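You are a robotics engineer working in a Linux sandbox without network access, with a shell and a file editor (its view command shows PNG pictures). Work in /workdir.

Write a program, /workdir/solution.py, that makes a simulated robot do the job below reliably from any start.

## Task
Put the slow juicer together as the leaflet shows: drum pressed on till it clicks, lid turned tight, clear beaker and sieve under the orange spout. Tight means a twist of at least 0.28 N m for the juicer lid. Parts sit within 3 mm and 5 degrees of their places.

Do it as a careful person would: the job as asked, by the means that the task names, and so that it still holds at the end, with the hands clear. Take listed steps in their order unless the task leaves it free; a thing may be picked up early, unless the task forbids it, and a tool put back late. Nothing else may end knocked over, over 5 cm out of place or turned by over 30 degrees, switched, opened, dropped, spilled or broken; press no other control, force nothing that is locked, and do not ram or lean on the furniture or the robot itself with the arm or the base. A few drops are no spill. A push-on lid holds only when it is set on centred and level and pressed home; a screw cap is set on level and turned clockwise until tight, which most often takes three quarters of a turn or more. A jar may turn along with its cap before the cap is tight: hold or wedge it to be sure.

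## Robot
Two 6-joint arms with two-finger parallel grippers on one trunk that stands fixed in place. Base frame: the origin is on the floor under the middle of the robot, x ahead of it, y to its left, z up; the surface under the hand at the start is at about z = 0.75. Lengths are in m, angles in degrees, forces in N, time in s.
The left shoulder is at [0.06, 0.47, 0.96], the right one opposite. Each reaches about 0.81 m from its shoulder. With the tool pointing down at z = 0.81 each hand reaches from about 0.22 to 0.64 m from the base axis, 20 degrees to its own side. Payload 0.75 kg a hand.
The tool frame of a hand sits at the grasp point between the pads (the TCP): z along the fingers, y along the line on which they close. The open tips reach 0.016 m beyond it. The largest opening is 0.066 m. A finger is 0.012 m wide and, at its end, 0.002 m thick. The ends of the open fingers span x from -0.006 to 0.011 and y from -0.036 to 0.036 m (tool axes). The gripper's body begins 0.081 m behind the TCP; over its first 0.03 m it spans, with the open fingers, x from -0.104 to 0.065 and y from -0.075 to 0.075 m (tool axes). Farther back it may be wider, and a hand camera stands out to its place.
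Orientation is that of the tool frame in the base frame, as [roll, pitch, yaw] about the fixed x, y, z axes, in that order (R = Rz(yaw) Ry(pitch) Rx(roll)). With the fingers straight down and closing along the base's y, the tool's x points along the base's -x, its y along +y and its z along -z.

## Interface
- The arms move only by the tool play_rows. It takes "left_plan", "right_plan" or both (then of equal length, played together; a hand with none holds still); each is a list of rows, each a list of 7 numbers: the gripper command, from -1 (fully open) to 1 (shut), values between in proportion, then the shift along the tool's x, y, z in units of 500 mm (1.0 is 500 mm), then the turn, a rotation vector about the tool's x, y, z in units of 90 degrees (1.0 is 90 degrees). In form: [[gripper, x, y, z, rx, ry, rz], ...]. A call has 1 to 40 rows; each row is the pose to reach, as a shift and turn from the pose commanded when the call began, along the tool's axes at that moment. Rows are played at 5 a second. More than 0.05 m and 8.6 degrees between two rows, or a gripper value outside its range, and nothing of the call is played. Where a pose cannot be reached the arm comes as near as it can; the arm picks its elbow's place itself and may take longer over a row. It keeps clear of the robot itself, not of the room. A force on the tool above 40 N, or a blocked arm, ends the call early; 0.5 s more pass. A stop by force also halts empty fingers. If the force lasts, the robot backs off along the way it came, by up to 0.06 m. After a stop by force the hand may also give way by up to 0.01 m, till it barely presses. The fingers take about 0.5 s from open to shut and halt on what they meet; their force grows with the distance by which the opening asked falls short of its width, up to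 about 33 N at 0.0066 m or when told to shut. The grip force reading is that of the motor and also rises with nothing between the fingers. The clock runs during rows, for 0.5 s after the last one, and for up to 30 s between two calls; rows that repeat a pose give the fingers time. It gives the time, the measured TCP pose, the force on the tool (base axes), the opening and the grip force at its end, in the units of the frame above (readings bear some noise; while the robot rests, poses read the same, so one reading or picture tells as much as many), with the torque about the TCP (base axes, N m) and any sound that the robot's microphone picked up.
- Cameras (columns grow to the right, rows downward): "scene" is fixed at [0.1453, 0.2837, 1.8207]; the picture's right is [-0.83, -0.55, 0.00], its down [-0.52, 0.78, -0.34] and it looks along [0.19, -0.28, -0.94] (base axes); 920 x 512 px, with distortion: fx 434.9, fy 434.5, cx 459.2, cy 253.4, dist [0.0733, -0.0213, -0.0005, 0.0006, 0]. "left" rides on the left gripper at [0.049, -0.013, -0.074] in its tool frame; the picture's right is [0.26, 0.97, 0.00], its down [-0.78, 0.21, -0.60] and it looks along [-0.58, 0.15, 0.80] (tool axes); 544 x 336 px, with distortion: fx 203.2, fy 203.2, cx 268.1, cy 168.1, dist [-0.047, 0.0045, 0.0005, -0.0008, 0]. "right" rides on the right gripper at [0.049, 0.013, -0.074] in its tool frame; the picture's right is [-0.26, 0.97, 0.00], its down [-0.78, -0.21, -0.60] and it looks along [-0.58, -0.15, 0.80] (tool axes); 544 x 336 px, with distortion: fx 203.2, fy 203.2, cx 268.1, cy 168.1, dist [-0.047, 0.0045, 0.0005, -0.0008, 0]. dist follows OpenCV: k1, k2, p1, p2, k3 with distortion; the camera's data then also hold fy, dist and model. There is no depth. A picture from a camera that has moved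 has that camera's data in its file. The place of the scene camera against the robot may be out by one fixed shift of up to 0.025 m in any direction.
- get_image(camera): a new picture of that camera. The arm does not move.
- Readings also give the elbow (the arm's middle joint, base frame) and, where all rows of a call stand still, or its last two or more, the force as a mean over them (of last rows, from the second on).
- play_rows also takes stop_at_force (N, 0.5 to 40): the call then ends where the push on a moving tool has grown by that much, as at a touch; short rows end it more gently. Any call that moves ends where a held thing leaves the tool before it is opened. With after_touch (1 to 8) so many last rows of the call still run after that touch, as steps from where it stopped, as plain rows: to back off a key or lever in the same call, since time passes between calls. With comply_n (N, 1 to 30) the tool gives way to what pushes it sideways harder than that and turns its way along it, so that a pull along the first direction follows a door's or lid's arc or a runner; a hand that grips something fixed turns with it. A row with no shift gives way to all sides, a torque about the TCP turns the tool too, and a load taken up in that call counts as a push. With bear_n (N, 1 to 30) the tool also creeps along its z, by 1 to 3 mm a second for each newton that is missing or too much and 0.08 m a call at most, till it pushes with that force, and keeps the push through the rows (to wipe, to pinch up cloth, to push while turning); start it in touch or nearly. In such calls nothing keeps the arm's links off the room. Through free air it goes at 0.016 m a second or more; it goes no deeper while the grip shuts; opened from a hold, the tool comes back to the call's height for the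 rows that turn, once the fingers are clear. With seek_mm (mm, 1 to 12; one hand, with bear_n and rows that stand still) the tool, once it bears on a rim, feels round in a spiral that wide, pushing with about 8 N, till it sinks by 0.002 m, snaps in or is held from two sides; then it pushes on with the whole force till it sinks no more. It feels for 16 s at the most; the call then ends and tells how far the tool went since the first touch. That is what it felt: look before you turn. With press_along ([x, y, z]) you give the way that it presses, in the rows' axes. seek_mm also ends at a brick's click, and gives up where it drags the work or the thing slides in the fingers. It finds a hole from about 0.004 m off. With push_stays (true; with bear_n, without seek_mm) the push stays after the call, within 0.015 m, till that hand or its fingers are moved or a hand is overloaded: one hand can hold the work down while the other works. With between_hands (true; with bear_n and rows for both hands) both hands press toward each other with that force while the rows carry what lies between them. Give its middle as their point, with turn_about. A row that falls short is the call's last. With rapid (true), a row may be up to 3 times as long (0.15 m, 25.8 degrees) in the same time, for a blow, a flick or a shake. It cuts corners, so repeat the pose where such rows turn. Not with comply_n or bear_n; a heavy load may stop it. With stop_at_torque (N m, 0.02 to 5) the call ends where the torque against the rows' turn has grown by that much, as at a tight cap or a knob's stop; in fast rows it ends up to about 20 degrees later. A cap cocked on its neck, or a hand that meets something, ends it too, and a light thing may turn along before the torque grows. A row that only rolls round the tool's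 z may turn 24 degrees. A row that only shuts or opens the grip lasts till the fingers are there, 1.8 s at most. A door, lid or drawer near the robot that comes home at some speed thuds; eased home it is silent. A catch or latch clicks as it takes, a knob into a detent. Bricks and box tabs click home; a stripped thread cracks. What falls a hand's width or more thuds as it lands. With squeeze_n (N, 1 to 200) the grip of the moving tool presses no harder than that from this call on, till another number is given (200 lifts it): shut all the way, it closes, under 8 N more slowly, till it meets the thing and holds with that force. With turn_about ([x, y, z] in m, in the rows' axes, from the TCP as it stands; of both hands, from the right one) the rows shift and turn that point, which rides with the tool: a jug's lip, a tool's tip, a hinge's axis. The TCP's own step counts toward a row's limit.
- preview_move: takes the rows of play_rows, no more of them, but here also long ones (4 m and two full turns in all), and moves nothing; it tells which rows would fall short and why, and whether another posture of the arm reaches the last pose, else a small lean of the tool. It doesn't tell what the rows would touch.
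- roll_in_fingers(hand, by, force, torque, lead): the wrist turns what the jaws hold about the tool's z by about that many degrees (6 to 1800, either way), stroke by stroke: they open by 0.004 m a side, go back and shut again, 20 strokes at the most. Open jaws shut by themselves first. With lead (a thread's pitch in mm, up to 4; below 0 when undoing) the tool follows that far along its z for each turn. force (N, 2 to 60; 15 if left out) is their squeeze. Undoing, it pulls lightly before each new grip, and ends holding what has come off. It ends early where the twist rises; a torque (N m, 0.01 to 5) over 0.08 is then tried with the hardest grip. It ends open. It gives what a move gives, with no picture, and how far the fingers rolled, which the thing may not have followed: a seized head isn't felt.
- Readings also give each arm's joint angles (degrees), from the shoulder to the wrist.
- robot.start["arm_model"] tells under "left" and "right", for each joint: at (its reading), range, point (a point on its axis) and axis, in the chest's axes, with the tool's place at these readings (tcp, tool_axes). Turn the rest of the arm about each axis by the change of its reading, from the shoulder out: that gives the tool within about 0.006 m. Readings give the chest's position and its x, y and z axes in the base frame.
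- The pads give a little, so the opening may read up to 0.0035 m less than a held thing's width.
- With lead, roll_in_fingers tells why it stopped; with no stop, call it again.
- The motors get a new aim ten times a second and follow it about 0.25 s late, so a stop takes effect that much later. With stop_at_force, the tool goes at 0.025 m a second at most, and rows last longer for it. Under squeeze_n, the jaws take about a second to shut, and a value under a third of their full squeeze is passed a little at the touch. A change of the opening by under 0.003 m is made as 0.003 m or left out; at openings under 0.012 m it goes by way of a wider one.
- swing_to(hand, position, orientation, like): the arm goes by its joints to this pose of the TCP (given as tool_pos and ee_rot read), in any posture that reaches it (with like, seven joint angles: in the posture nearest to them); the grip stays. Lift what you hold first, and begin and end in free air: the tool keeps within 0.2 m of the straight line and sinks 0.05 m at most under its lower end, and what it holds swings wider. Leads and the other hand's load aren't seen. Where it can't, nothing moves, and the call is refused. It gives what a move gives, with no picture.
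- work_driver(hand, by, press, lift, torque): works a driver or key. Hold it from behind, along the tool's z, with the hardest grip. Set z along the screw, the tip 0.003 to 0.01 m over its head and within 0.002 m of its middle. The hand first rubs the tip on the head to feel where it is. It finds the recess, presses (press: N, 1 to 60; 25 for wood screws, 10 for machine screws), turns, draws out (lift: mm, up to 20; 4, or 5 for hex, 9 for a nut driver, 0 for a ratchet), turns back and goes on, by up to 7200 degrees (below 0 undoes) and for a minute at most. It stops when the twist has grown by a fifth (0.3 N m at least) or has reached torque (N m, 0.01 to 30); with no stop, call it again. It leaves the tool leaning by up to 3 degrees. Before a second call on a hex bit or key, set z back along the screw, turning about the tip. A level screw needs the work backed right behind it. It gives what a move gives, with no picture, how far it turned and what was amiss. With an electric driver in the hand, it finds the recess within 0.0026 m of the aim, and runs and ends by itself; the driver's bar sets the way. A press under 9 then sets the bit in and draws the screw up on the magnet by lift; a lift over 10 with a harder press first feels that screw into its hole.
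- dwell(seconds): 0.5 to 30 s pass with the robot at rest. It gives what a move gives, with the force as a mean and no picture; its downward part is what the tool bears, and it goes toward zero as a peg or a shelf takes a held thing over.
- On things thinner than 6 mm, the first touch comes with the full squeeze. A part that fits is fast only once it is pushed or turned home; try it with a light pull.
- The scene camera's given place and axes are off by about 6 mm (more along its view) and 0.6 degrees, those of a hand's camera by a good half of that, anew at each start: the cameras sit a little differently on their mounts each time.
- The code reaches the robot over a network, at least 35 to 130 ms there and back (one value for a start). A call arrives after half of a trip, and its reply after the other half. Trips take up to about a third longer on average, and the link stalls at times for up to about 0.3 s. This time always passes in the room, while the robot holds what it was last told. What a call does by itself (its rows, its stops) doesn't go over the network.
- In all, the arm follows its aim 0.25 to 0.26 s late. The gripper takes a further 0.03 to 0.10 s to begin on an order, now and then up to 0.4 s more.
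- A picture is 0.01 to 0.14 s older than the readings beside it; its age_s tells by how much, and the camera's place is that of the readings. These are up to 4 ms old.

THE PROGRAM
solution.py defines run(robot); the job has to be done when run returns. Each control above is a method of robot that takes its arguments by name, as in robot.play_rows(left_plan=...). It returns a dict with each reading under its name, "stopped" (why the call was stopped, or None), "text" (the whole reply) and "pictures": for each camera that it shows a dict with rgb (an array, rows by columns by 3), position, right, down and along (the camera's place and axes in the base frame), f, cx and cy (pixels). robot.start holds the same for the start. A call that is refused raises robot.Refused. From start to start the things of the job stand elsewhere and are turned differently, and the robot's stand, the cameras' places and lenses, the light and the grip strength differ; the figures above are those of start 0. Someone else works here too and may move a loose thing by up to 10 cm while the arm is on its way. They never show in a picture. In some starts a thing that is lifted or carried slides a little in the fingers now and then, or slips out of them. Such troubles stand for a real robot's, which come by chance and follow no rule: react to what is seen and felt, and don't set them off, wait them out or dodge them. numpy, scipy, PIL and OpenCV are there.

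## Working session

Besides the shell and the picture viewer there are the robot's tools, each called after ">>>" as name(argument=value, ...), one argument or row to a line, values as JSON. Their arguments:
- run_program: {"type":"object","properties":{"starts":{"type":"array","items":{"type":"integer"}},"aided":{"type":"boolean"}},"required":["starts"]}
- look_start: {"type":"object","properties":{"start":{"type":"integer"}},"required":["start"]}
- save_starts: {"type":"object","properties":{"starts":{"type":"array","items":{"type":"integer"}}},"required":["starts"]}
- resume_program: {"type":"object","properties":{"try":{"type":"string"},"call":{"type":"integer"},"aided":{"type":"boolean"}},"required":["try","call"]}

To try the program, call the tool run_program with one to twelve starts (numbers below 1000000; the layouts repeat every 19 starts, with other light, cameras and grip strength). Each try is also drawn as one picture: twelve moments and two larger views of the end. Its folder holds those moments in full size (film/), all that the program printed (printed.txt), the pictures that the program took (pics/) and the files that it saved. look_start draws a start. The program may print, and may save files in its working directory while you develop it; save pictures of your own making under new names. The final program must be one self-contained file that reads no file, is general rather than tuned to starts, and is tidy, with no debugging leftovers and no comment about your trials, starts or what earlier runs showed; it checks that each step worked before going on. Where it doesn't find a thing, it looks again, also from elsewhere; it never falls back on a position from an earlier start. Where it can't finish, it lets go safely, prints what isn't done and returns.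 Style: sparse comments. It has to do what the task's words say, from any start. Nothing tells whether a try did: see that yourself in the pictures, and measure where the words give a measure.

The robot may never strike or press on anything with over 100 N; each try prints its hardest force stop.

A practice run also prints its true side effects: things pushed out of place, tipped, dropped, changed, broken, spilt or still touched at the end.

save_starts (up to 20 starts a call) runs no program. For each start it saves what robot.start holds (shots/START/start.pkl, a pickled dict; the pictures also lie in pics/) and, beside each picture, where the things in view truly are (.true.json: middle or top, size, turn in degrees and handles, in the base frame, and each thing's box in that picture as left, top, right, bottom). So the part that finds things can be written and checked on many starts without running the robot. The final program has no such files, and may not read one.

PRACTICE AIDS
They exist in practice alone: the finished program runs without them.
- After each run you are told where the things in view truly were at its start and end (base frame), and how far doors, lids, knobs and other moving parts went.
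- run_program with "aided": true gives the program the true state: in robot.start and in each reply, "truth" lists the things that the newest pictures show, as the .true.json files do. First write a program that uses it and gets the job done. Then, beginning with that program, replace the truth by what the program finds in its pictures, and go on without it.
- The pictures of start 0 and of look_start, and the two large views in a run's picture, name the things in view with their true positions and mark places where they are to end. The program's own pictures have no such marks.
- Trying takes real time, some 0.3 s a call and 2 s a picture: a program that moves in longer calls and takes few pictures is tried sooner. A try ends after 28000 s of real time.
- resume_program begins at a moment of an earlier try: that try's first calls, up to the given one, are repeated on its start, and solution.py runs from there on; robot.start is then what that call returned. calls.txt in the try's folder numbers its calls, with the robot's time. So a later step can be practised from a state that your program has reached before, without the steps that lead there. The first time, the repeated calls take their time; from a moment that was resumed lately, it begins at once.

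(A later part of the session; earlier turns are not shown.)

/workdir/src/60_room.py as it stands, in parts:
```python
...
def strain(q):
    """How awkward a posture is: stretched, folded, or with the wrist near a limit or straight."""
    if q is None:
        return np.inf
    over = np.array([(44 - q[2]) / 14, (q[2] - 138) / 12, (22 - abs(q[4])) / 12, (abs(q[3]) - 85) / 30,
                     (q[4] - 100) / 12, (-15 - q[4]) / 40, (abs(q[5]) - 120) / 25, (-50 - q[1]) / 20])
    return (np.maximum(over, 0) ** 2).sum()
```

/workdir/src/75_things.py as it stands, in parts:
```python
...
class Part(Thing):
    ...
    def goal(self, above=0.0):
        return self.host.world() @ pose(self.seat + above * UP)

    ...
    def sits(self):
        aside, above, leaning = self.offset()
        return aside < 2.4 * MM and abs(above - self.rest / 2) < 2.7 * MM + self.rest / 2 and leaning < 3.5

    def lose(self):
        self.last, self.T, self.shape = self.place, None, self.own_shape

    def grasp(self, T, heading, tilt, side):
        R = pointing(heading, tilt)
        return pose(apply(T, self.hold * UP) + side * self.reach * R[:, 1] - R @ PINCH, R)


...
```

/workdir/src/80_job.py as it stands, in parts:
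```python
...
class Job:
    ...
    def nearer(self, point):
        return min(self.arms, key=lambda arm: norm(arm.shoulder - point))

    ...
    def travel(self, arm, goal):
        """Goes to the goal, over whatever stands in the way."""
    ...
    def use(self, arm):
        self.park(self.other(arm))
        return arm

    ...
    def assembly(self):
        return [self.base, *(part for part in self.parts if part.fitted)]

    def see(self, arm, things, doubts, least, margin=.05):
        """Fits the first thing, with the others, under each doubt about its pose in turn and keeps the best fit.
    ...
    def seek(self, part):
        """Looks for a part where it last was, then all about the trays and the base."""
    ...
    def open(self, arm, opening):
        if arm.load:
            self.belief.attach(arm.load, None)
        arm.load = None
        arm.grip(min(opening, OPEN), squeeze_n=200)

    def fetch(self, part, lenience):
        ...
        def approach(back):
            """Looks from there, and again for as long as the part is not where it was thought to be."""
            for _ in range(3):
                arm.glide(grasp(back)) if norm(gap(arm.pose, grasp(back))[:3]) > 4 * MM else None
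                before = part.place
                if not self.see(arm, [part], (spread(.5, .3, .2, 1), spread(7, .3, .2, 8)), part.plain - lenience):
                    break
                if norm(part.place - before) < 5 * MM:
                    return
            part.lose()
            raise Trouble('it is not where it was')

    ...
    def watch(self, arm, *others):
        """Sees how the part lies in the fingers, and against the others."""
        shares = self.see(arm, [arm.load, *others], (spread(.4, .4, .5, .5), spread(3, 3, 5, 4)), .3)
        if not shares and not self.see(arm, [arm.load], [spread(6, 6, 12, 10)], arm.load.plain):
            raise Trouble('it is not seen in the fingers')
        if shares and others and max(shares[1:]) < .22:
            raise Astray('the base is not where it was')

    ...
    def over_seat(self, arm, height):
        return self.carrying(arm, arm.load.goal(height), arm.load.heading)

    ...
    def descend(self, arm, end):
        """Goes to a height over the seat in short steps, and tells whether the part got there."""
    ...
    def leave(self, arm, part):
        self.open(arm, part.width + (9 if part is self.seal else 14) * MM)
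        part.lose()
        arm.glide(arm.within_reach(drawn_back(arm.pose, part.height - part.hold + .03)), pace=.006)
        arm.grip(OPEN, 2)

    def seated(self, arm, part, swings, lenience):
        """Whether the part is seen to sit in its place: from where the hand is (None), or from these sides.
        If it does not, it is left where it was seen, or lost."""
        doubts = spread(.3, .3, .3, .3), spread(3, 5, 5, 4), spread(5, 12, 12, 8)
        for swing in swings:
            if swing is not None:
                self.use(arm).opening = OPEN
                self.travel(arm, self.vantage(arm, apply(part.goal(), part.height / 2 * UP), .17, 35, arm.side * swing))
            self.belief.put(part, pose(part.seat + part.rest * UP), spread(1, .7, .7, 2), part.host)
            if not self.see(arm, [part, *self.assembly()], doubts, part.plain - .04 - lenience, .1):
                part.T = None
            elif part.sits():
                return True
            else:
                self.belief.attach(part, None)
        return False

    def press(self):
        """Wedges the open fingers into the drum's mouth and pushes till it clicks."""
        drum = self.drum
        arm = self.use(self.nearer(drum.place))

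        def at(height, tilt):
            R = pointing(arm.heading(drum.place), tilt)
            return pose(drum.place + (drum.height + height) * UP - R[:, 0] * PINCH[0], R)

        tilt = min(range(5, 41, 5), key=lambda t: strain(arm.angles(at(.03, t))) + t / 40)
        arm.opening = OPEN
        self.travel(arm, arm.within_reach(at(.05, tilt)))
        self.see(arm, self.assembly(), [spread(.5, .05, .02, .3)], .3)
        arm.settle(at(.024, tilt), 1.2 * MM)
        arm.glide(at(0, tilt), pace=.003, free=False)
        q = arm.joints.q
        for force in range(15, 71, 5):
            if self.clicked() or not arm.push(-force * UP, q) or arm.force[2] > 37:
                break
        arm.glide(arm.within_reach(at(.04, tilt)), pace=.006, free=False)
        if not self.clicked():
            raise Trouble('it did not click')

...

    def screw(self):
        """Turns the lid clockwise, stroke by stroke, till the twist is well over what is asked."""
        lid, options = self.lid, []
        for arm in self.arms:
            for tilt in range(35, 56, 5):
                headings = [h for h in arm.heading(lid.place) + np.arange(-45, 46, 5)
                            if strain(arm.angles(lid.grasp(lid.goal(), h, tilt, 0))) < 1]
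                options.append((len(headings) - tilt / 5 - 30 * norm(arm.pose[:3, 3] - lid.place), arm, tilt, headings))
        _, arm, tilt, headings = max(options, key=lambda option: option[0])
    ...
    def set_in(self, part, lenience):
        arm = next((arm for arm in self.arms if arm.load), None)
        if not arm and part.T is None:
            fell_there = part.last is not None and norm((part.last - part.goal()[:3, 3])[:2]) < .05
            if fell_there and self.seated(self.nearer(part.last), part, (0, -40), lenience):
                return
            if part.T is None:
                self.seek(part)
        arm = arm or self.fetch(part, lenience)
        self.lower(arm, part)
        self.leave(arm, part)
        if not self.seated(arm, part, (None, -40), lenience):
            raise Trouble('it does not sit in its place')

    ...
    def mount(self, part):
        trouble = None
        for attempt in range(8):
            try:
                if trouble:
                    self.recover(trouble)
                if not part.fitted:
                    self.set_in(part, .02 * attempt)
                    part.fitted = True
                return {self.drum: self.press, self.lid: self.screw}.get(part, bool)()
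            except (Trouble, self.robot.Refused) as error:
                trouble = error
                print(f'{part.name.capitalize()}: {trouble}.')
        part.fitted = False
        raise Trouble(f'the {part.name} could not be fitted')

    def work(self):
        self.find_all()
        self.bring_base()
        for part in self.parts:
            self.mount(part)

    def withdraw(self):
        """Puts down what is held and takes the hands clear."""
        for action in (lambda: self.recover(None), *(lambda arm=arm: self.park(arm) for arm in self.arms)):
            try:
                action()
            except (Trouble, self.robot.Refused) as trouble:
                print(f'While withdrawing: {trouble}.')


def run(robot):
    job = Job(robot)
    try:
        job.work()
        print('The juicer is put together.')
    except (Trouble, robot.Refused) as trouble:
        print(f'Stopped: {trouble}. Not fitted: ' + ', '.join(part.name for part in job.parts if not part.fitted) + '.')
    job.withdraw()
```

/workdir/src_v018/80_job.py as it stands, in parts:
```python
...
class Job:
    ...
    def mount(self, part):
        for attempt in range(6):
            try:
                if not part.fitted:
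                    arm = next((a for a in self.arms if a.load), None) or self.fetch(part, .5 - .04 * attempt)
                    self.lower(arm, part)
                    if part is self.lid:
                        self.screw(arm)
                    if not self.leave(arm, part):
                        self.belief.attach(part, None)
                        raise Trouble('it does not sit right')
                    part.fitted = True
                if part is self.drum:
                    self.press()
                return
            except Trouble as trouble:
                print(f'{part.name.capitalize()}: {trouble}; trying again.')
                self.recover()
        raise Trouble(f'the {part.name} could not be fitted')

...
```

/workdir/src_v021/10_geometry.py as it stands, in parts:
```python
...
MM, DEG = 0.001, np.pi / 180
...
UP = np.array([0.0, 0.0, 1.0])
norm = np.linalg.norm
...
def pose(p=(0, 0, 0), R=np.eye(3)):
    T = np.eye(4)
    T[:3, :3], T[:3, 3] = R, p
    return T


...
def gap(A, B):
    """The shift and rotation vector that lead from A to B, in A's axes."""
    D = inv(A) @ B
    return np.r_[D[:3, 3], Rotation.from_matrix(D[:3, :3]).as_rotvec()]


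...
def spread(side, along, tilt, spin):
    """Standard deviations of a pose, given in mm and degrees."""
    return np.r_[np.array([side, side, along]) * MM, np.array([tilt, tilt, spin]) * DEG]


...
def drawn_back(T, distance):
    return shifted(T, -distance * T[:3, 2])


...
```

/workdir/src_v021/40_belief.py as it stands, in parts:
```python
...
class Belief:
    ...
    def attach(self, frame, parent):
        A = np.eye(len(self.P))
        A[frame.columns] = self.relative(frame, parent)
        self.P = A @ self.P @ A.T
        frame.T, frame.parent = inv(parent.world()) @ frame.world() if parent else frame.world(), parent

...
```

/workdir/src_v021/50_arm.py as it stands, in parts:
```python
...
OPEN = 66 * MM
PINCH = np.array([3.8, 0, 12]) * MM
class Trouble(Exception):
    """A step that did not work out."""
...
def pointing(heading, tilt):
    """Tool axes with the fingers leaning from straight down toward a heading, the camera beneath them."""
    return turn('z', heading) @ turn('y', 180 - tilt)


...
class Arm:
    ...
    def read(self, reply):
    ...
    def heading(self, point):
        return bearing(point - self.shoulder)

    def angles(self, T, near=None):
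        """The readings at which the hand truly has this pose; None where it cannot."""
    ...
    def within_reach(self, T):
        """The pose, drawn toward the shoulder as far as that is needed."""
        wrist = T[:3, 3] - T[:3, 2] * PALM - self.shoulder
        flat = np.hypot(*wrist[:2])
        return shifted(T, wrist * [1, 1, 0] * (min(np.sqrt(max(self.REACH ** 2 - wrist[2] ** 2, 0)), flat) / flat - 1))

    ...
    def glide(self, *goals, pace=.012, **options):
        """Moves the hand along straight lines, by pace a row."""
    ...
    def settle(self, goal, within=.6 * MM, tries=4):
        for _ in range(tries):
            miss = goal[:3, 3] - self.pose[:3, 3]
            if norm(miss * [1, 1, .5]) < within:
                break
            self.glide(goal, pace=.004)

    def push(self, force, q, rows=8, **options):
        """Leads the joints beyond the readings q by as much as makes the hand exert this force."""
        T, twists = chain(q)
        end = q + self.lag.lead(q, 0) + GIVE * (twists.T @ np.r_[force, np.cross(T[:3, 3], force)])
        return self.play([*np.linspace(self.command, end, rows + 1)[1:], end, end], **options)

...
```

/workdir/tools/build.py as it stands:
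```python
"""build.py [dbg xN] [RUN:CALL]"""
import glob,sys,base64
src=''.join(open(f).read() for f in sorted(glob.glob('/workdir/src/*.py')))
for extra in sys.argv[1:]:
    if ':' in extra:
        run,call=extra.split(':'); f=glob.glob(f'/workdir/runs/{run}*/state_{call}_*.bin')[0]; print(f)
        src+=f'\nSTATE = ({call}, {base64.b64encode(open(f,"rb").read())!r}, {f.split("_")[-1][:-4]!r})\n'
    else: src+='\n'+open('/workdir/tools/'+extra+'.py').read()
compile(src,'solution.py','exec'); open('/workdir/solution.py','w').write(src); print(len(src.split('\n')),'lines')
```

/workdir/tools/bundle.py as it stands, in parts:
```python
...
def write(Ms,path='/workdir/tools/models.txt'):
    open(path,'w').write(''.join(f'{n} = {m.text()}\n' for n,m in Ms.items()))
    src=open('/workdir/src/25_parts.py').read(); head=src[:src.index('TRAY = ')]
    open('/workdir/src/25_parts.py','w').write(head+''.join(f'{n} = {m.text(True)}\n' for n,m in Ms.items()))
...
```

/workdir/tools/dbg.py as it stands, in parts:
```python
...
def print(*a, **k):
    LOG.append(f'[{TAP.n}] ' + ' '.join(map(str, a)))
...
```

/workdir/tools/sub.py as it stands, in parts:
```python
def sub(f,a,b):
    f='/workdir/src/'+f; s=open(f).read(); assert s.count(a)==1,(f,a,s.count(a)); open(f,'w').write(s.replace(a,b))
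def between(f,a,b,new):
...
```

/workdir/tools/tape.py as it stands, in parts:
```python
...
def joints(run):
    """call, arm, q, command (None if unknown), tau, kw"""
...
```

```bash
cd /workdir/tools; cat sub.py; cat > /tmp/e.py <<'EOF'
from sub import *
J='80_job.py'
sub(J,"""                arm.glide(grasp(back)) if norm(gap(arm.pose, grasp(back))[:3]) > 4 * MM else None
""","""                if norm(gap(arm.pose, grasp(back))[:3]) > 4 * MM:
                    arm.glide(grasp(back))
""")
sub(J,"""        doubts = spread(.3, .3, .3, .3), spread(3, 5, 5, 4), spread(5, 12, 12, 8)
""","""        doubts, seen = (spread(.3, .3, .3, .3), spread(3, 5, 5, 4), spread(5, 12, 12, 8)), None
""")
sub(J,"""            if not self.see(arm, [part, *self.assembly()], doubts, part.plain - .04 - lenience, .1):
                part.T = None
            elif part.sits():
                return True
            else:
                self.belief.attach(part, None)
        return False
""","""            if self.see(arm, [part, *self.assembly()], doubts, part.plain - .04 - lenience, .1):
                if part.sits():
                    return True
                seen = part.T
            part.T = seen
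        if seen is not None:
            self.belief.attach(part, None)
        return False
""")
s=open('/workdir/src/'+J).read()
a=s.index("    def press(self):"); b=s.index("    def screw(self):")
s=s[:a]+'''    def press(self, part, opening, contact, forces=()):
        """Comes down on the top of a part in its seat, with the fingers' point that lies contact beyond the TCP,
        and pushes with one force after the other till it clicks."""
        arm = self.use(self.nearer(self.base.place))

        def at(height, tilt):
            R = pointing(arm.heading(self.base.place), tilt)
            return pose(part.goal(part.height + height)[:3, 3] - R @ [PINCH[0], 0, contact], R)

        tilt = min(range(5, 26, 5), key=lambda t: strain(arm.angles(at(.03, t))) + t / 40)
        arm.opening = opening
        self.travel(arm, arm.within_reach(at(.055, tilt)))
        self.see(arm, self.assembly(), [spread(.5, .05, .02, .3)], .3)
        arm.settle(at(.026, tilt), 1.2 * MM)
        arm.glide(at(0, tilt), pace=.003, free=False)
        q = arm.joints.q
        for force in forces:
            if self.clicked() or not arm.push(-force * UP, q) or arm.force[2] > 37:
                break
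        arm.glide(at(.02, tilt), arm.within_reach(at(.05, tilt)), pace=.006, free=False)

    def clicked(self):
        return any(arm.snaps for arm in self.arms)

    def click(self):
        """Wedges the open fingers into the drum's mouth and pushes it home."""
        self.press(self.drum, OPEN, 0, range(15, 71, 5))
        if not self.clicked():
            raise Trouble('it did not click')

'''+s[b:]
a=s.index("        if not arm and part.T is None:\n            fell_there"); b=s.index("        arm = arm or self.fetch(part, lenience)")
s=s[:a]+'''        if not arm and part.by_seat() and (part.T is None or part is self.seal):
            if part is self.seal:
                self.press(part, 23 * MM, PINCH[2])
            if self.seated(self.nearer(self.base.place), part, (0, -40), lenience):
                return
        if not arm and part.T is None:
            self.seek(part)
'''+s[b:]
open('/workdir/src/'+J,'w').write(s)
sub(J,"""                return {self.drum: self.press, self.lid: self.screw}.get(part, bool)()
""","""                if part is self.drum:
                    self.click()
                if part is self.lid:
                    self.screw()
                return
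""")
s=open('/workdir/src/'+J).read()
a=s.index("    def withdraw(self):")
s=s[:a]+'''    def withdraw(self):
        """Puts down what is held and takes the hands clear."""
        for action, argument in ((self.recover, None), *((self.park, arm) for arm in self.arms)):
            try:
                action(argument)
            except Exception as trouble:
                print(f'While withdrawing: {trouble}.')


def run(robot):
    job = Job(robot)
    try:
        job.work()
        print('The juicer is put together.')
    except Exception as trouble:
        print(f'Stopped: {trouble}. Not fitted: ' + ', '.join(part.name for part in job.parts if not part.fitted) + '.')
    job.withdraw()
'''
open('/workdir/src/'+J,'w').write(s)
sub('75_things.py',"""    def lose(self):
""",'''    def by_seat(self):
        """Whether it is, or last was, over its seat."""
        spot = self.last if self.T is None else self.place
        return spot is not None and norm((spot - self.goal()[:3, 3])[:2]) < .05

    def lose(self):
''')
EOF
python3 /tmp/e.py 2>&1 || PYTHONPATH=. python3 /tmp/e.py; grep -n "by_seat\|def click\|def press" ../src/*.py
```

```text
def sub(f,a,b):
    f='/workdir/src/'+f; s=open(f).read(); assert s.count(a)==1,(f,a,s.count(a)); open(f,'w').write(s.replace(a,b))
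def between(f,a,b,new):
    f='/workdir/src/'+f; s=open(f).read(); assert s.count(a)==1,(f,a,s.count(a)); i=s.index(a); j=s.index(b,i+1) if b else len(s); open(f,'w').write(s[:i]+new+s[j:])
Traceback (most recent call last):
  File "/tmp/e.py", line 1, in <module>
    from sub import *
ModuleNotFoundError: No module named 'sub'
../src/75_things.py:54:    def by_seat(self):
../src/80_job.py:429:    def press(self, part, opening, contact, forces=()):
../src/80_job.py:450:    def clicked(self):
../src/80_job.py:453:    def click(self):
../src/80_job.py:516:        if not arm and part.by_seat() and (part.T is None or part is self.seal):
```

```bash
cd /workdir; cat > tools/x9.py <<'EOF'

_mount = Job.mount
def mount(job, part):
    arm = job.fetch(part, 0)
    job.travel(arm, arm.within_reach(drawn_back(job.over_seat(arm, part.entry + .012), .02)))
    job.watch(arm, *job.assembly())
    seat = part.seat.copy()
    job.descend(arm, 18 * MM); job.watch(arm, *job.assembly())
    part.seat = seat + [4.5 * MM, 0, 0]
    job.descend(arm, 9 * MM)
    job.leave(arm, part)
    part.seat = seat
    print('first', job.seated(arm, part, (None, -40), 0))
    job.set_in(part, .02)
    raise SystemError
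Job.mount = mount
EOF
python3 tools/build.py dbg x9 022_start43:253; ls runs | tail -5
```

```text
/workdir/runs/022_start43/state_253_before_seal.bin
1655 lines
026_start43
027_start43
028_start43
029_start43
030_start43
```

>>> resume_program(
  try="022_start43",
  call=253,
  aided=true,
)

```text
start 43: the program ran to its end; ended at 538 s after 35 calls; force stops 0; side effects: none; picture: runs/031_start43/film.png
truly, at the start (base frame, m): slow juicer base middle [0.55, 0.005, 0.813], turned -90.0 degrees; green wiper cage middle [0.499, 0.208, 0.781], turned -90.0 degrees; clear juice beaker middle [0.387, 0.414, 0.786], turned -90.0 degrees; froth sieve middle [0.387, 0.32, 0.769], turned -90.0 degrees; orange seal middle [0.387, 0.238, 0.759], turned -90.0 degrees; cone strainer middle [0.496, -0.321, 0.786], turned -90.0 degrees; black pulp beaker middle [0.496, -0.415, 0.786], turned -90.0 degrees; brown auger middle [0.378, -0.205, 0.788], turned -90.0 degrees; cream feed cone middle [0.384, -0.297, 0.771], turned -90.0 degrees; black pusher middle [0.384, -0.391, 0.79], turned -90.0 degrees; juicing drum middle [0.499, 0.365, 0.779], turned -90.0 degrees; juicer lid middle [0.49, -0.211, 0.796], turned -90.0 degrees; left juicer tray middle [0.445, 0.31, 0.756], turned -90.0 degrees; right juicer tray middle [0.44, -0.305, 0.756], turned -90.0 degrees; juicer leaflet middle [0.755, 0.005, 0.883], turned -90.0 degrees
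truly, at the end (base frame, m): slow juicer base middle [0.421, 0.007, 0.813], turned -84.0 degrees; green wiper cage middle [0.499, 0.208, 0.781], turned -90.0 degrees; clear juice beaker middle [0.412, 0.099, 0.794], turned -112.0 degrees; froth sieve middle [0.412, 0.099, 0.819], turned -125.0 degrees; orange seal middle [0.421, 0.007, 0.86], turned -109.0 degrees; cone strainer middle [0.496, -0.321, 0.786], turned -90.0 degrees; black pulp beaker middle [0.431, -0.086, 0.794], turned -40.0 degrees; brown auger middle [0.378, -0.205, 0.788], turned -90.0 degrees; cream feed cone middle [0.384, -0.297, 0.771], turned -90.0 degrees; black pusher middle [0.384, -0.391, 0.79], turned -90.0 degrees; juicing drum middle [0.421, 0.008, 0.875], turned -84.0 degrees; juicer lid middle [0.49, -0.211, 0.796], turned -90.0 degrees; left juicer tray middle [0.445, 0.31, 0.756], turned -90.0 degrees; juicer leaflet middle [0.755, 0.005, 0.883], turned -90.0 degrees; right juicer tray middle [0.44, -0.305, 0.756], turned -90.0 degrees; green ice cream ball middle [0.681, -0.238, 0.779], turned -50.0 degrees
[281] first False
[288] CRASH Traceback (most recent call last):
  File "solution.py", line 1631, in run
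    if STATE: tap.first = STATE[0]; resume(thawed(base64.b64decode(STATE[1]), tap), STATE[2])
```

```bash
cd /workdir; tail -45 runs/031_start43/log.txt | cut -c1-220
```

```text
[264]     watch seal belief [-2.4, 3.3, 67.7] 0.4 true [-1.8, 2.2, 67.0] 0 yaw -26.0
[265]      move l 3 by [2.9, -3.0, -6.0] miss [-0.0, 0.0, 2.7] F [1.3, -2.7, -1.3] w 29.0  off [0.0, -0.1, 64.3]
[266]      move l 3 by [0.1, -0.1, -8.9] miss [0.0, 0.8, 0.6] F [-2.1, 1.7, -1.7] w 29.0  off [0.1, 0.7, 55.9]
[267]      move l 3 by [0.0, -0.8, -6.8] miss [-0.9, 0.6, 1.0] F [2.3, -2.2, -0.8] w 29.0  off [-0.9, 0.6, 50.1]
[268]      move l 3 by [1.0, -0.6, -7.2] miss [0.4, 0.5, 1.2] F [0.6, -0.4, -0.6] w 29.0  off [0.5, 0.4, 44.2]
[269]      move l 3 by [-0.4, -0.5, -7.5] miss [0.4, -0.5, -0.0] F [2.2, -2.9, 0.2] w 29.0  off [0.3, -0.7, 36.6]
[270]      move l 3 by [-0.3, 0.5, -6.2] miss [1.4, -0.3, 1.5] F [4.5, -5.1, 0.2] w 29.0  off [1.4, -0.5, 31.9]
[271]      move l 3 by [-1.4, 0.3, -7.7] miss [0.6, -0.0, -0.0] F [-0.3, 0.3, -0.3] w 29.0  off [0.5, -0.0, 24.1]
[272]      move l 3 by [-0.5, 0.0, -6.2] miss [0.7, 0.6, 0.1] F [5.1, -6.5, -0.5] w 29.0  off [0.8, 0.5, 18.1]
[273]    fit seal 0.86 d0.1; base 0.71 d0.5; clear  0.20 d0.5; black  0.63 d0.4; sieve 0.44 d0.4; drum 0.75 d0.4
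[273]    fit seal 0.86 d0.4; base 0.72 d0.4; clear  0.20 d0.4; black  0.64 d0.4; sieve 0.44 d0.4; drum 0.75 d0.4
[273]     watch seal belief [0.8, 0.2, 18.4] 0.5 true [1.0, -0.1, 18.0] 0 yaw -26.0
[274]      move l 3 by [3.9, 0.2, -4.5] miss [-0.4, -0.1, 0.9] F [2.0, -3.0, -0.2] w 33.7  off [-0.4, -0.1, 14.6]
[275]      move l 2 by [0.4, 0.1, -5.6] miss [-0.9, -0.8, 3.0] F [1.1, -3.2, 0.4] w 33.7  off [-1.0, -0.8, 12.0]
[277]      move l 6 by [-5.5, 7.1, 31.2] miss [1.6, 0.8, 3.1] F [4.3, -5.5, 0.8] w 40.7 
[279]    fit seal 0.53 d1.6; base 0.74 d0.3; clear  0.17 d0.4; black  0.53 d0.2; sieve 0.65 d0.4; drum 0.70 d0.4
[279]    fit seal 0.57 d1.8; base 0.74 d0.3; clear  0.17 d0.4; black  0.53 d0.2; sieve 0.65 d0.4; drum 0.70 d0.4
[279]    fit seal 0.89 d4.4; base 0.75 d0.3; clear  0.17 d0.4; black  0.53 d0.2; sieve 0.65 d0.4; drum 0.71 d0.4
[280]      move l 10 by [1.1, 36.2, 50.7] miss [-0.6, -0.4, -1.1] F [-1.6, 0.5, -0.9] w 65.7 
[281]    fit seal 0.57 d2.9; base 0.76 d0.8; black  0.56 d0.8; sieve 0.62 d0.7; drum 0.72 d0.7
[281]    fit seal 0.91 d4.7; base 0.77 d0.8; black  0.57 d0.8; sieve 0.62 d0.7; drum 0.73 d0.7
[281]    fit seal 0.91 d5.0; base 0.77 d0.8; black  0.56 d0.8; sieve 0.62 d0.7; drum 0.73 d0.7
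[281]   NOT SEATED seal belief [1.0, -0.2, 4.5] 14.6 true [1.9, -1.2, -1.0] 16 yaw -26.0
[281] first False
[282]      move l 10 by [0.8, -41.3, -38.6] miss [0.5, 1.3, 2.9] F [-6.3, 8.4, -2.2] w 22.7 
[283]    fit base 0.73 d0.2; black  0.64 d0.1; sieve 0.49 d0.2; drum 0.68 d0.2
[284]      move l 8 by [-0.5, -1.4, -31.9] miss [0.5, 0.5, -0.1] F [-0.9, 0.6, -0.7] w 22.7 
[285]      move l 9 by [-0.3, -0.5, -25.8] miss [2.4, -0.8, 4.9] F [1.1, -1.4, 5.1] w 22.7 
[286]      move l 8 by [-2.9, 0.8, 45.1] miss [0.3, 1.1, -1.3] F [3.9, -3.6, -0.1] w 22.7 
[287]      move l 4 by [-22.5, 24.9, 46.3] miss [1.6, 0.7, 2.5] F [-0.6, 0.6, -1.5] w 65.6 
[288]    fit seal 0.87 d0.5; base 0.85 d0.5; clear  0.63 d0.6; black  0.69 d0.3; sieve 0.73 d0.6; drum 0.69 d0.4
[288]    fit seal 0.89 d1.2; base 0.85 d0.4; clear  0.63 d0.5; black  0.70 d0.3; sieve 0.72 d0.4; drum 0.69 d0.3
[288]    fit seal 0.89 d1.5; base 0.85 d0.4; clear  0.63 d0.5; black  0.70 d0.3; sieve 0.73 d0.5; drum 0.69 d0.3
[288]   SEATED seal belief [-0.4, 0.4, 0.0] 0.3 true [-0.0, -0.0, -0.0] 0 yaw -25.0
[288] CRASH Traceback (most recent call last):
  File "solution.py", line 1631, in run
    if STATE: tap.first = STATE[0]; resume(thawed(base64.b64decode(STATE[1]), tap), STATE[2])
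                                    ~~~~~~^^^^^^^^^^^^^^^^^^^^^^^^^^^^^^^^^^^^^^^^^^^^^^^^^^^
  File "solution.py", line 1626, in resume
    if not part.fitted: job.mount(part)
                        ~~~~~~~~~^^^^^^
  File "solution.py", line 1651, in mount
    raise SystemError
SystemError
```

```bash
cd /workdir
python3 tools/build.py dbg
```

```text
1636 lines
```

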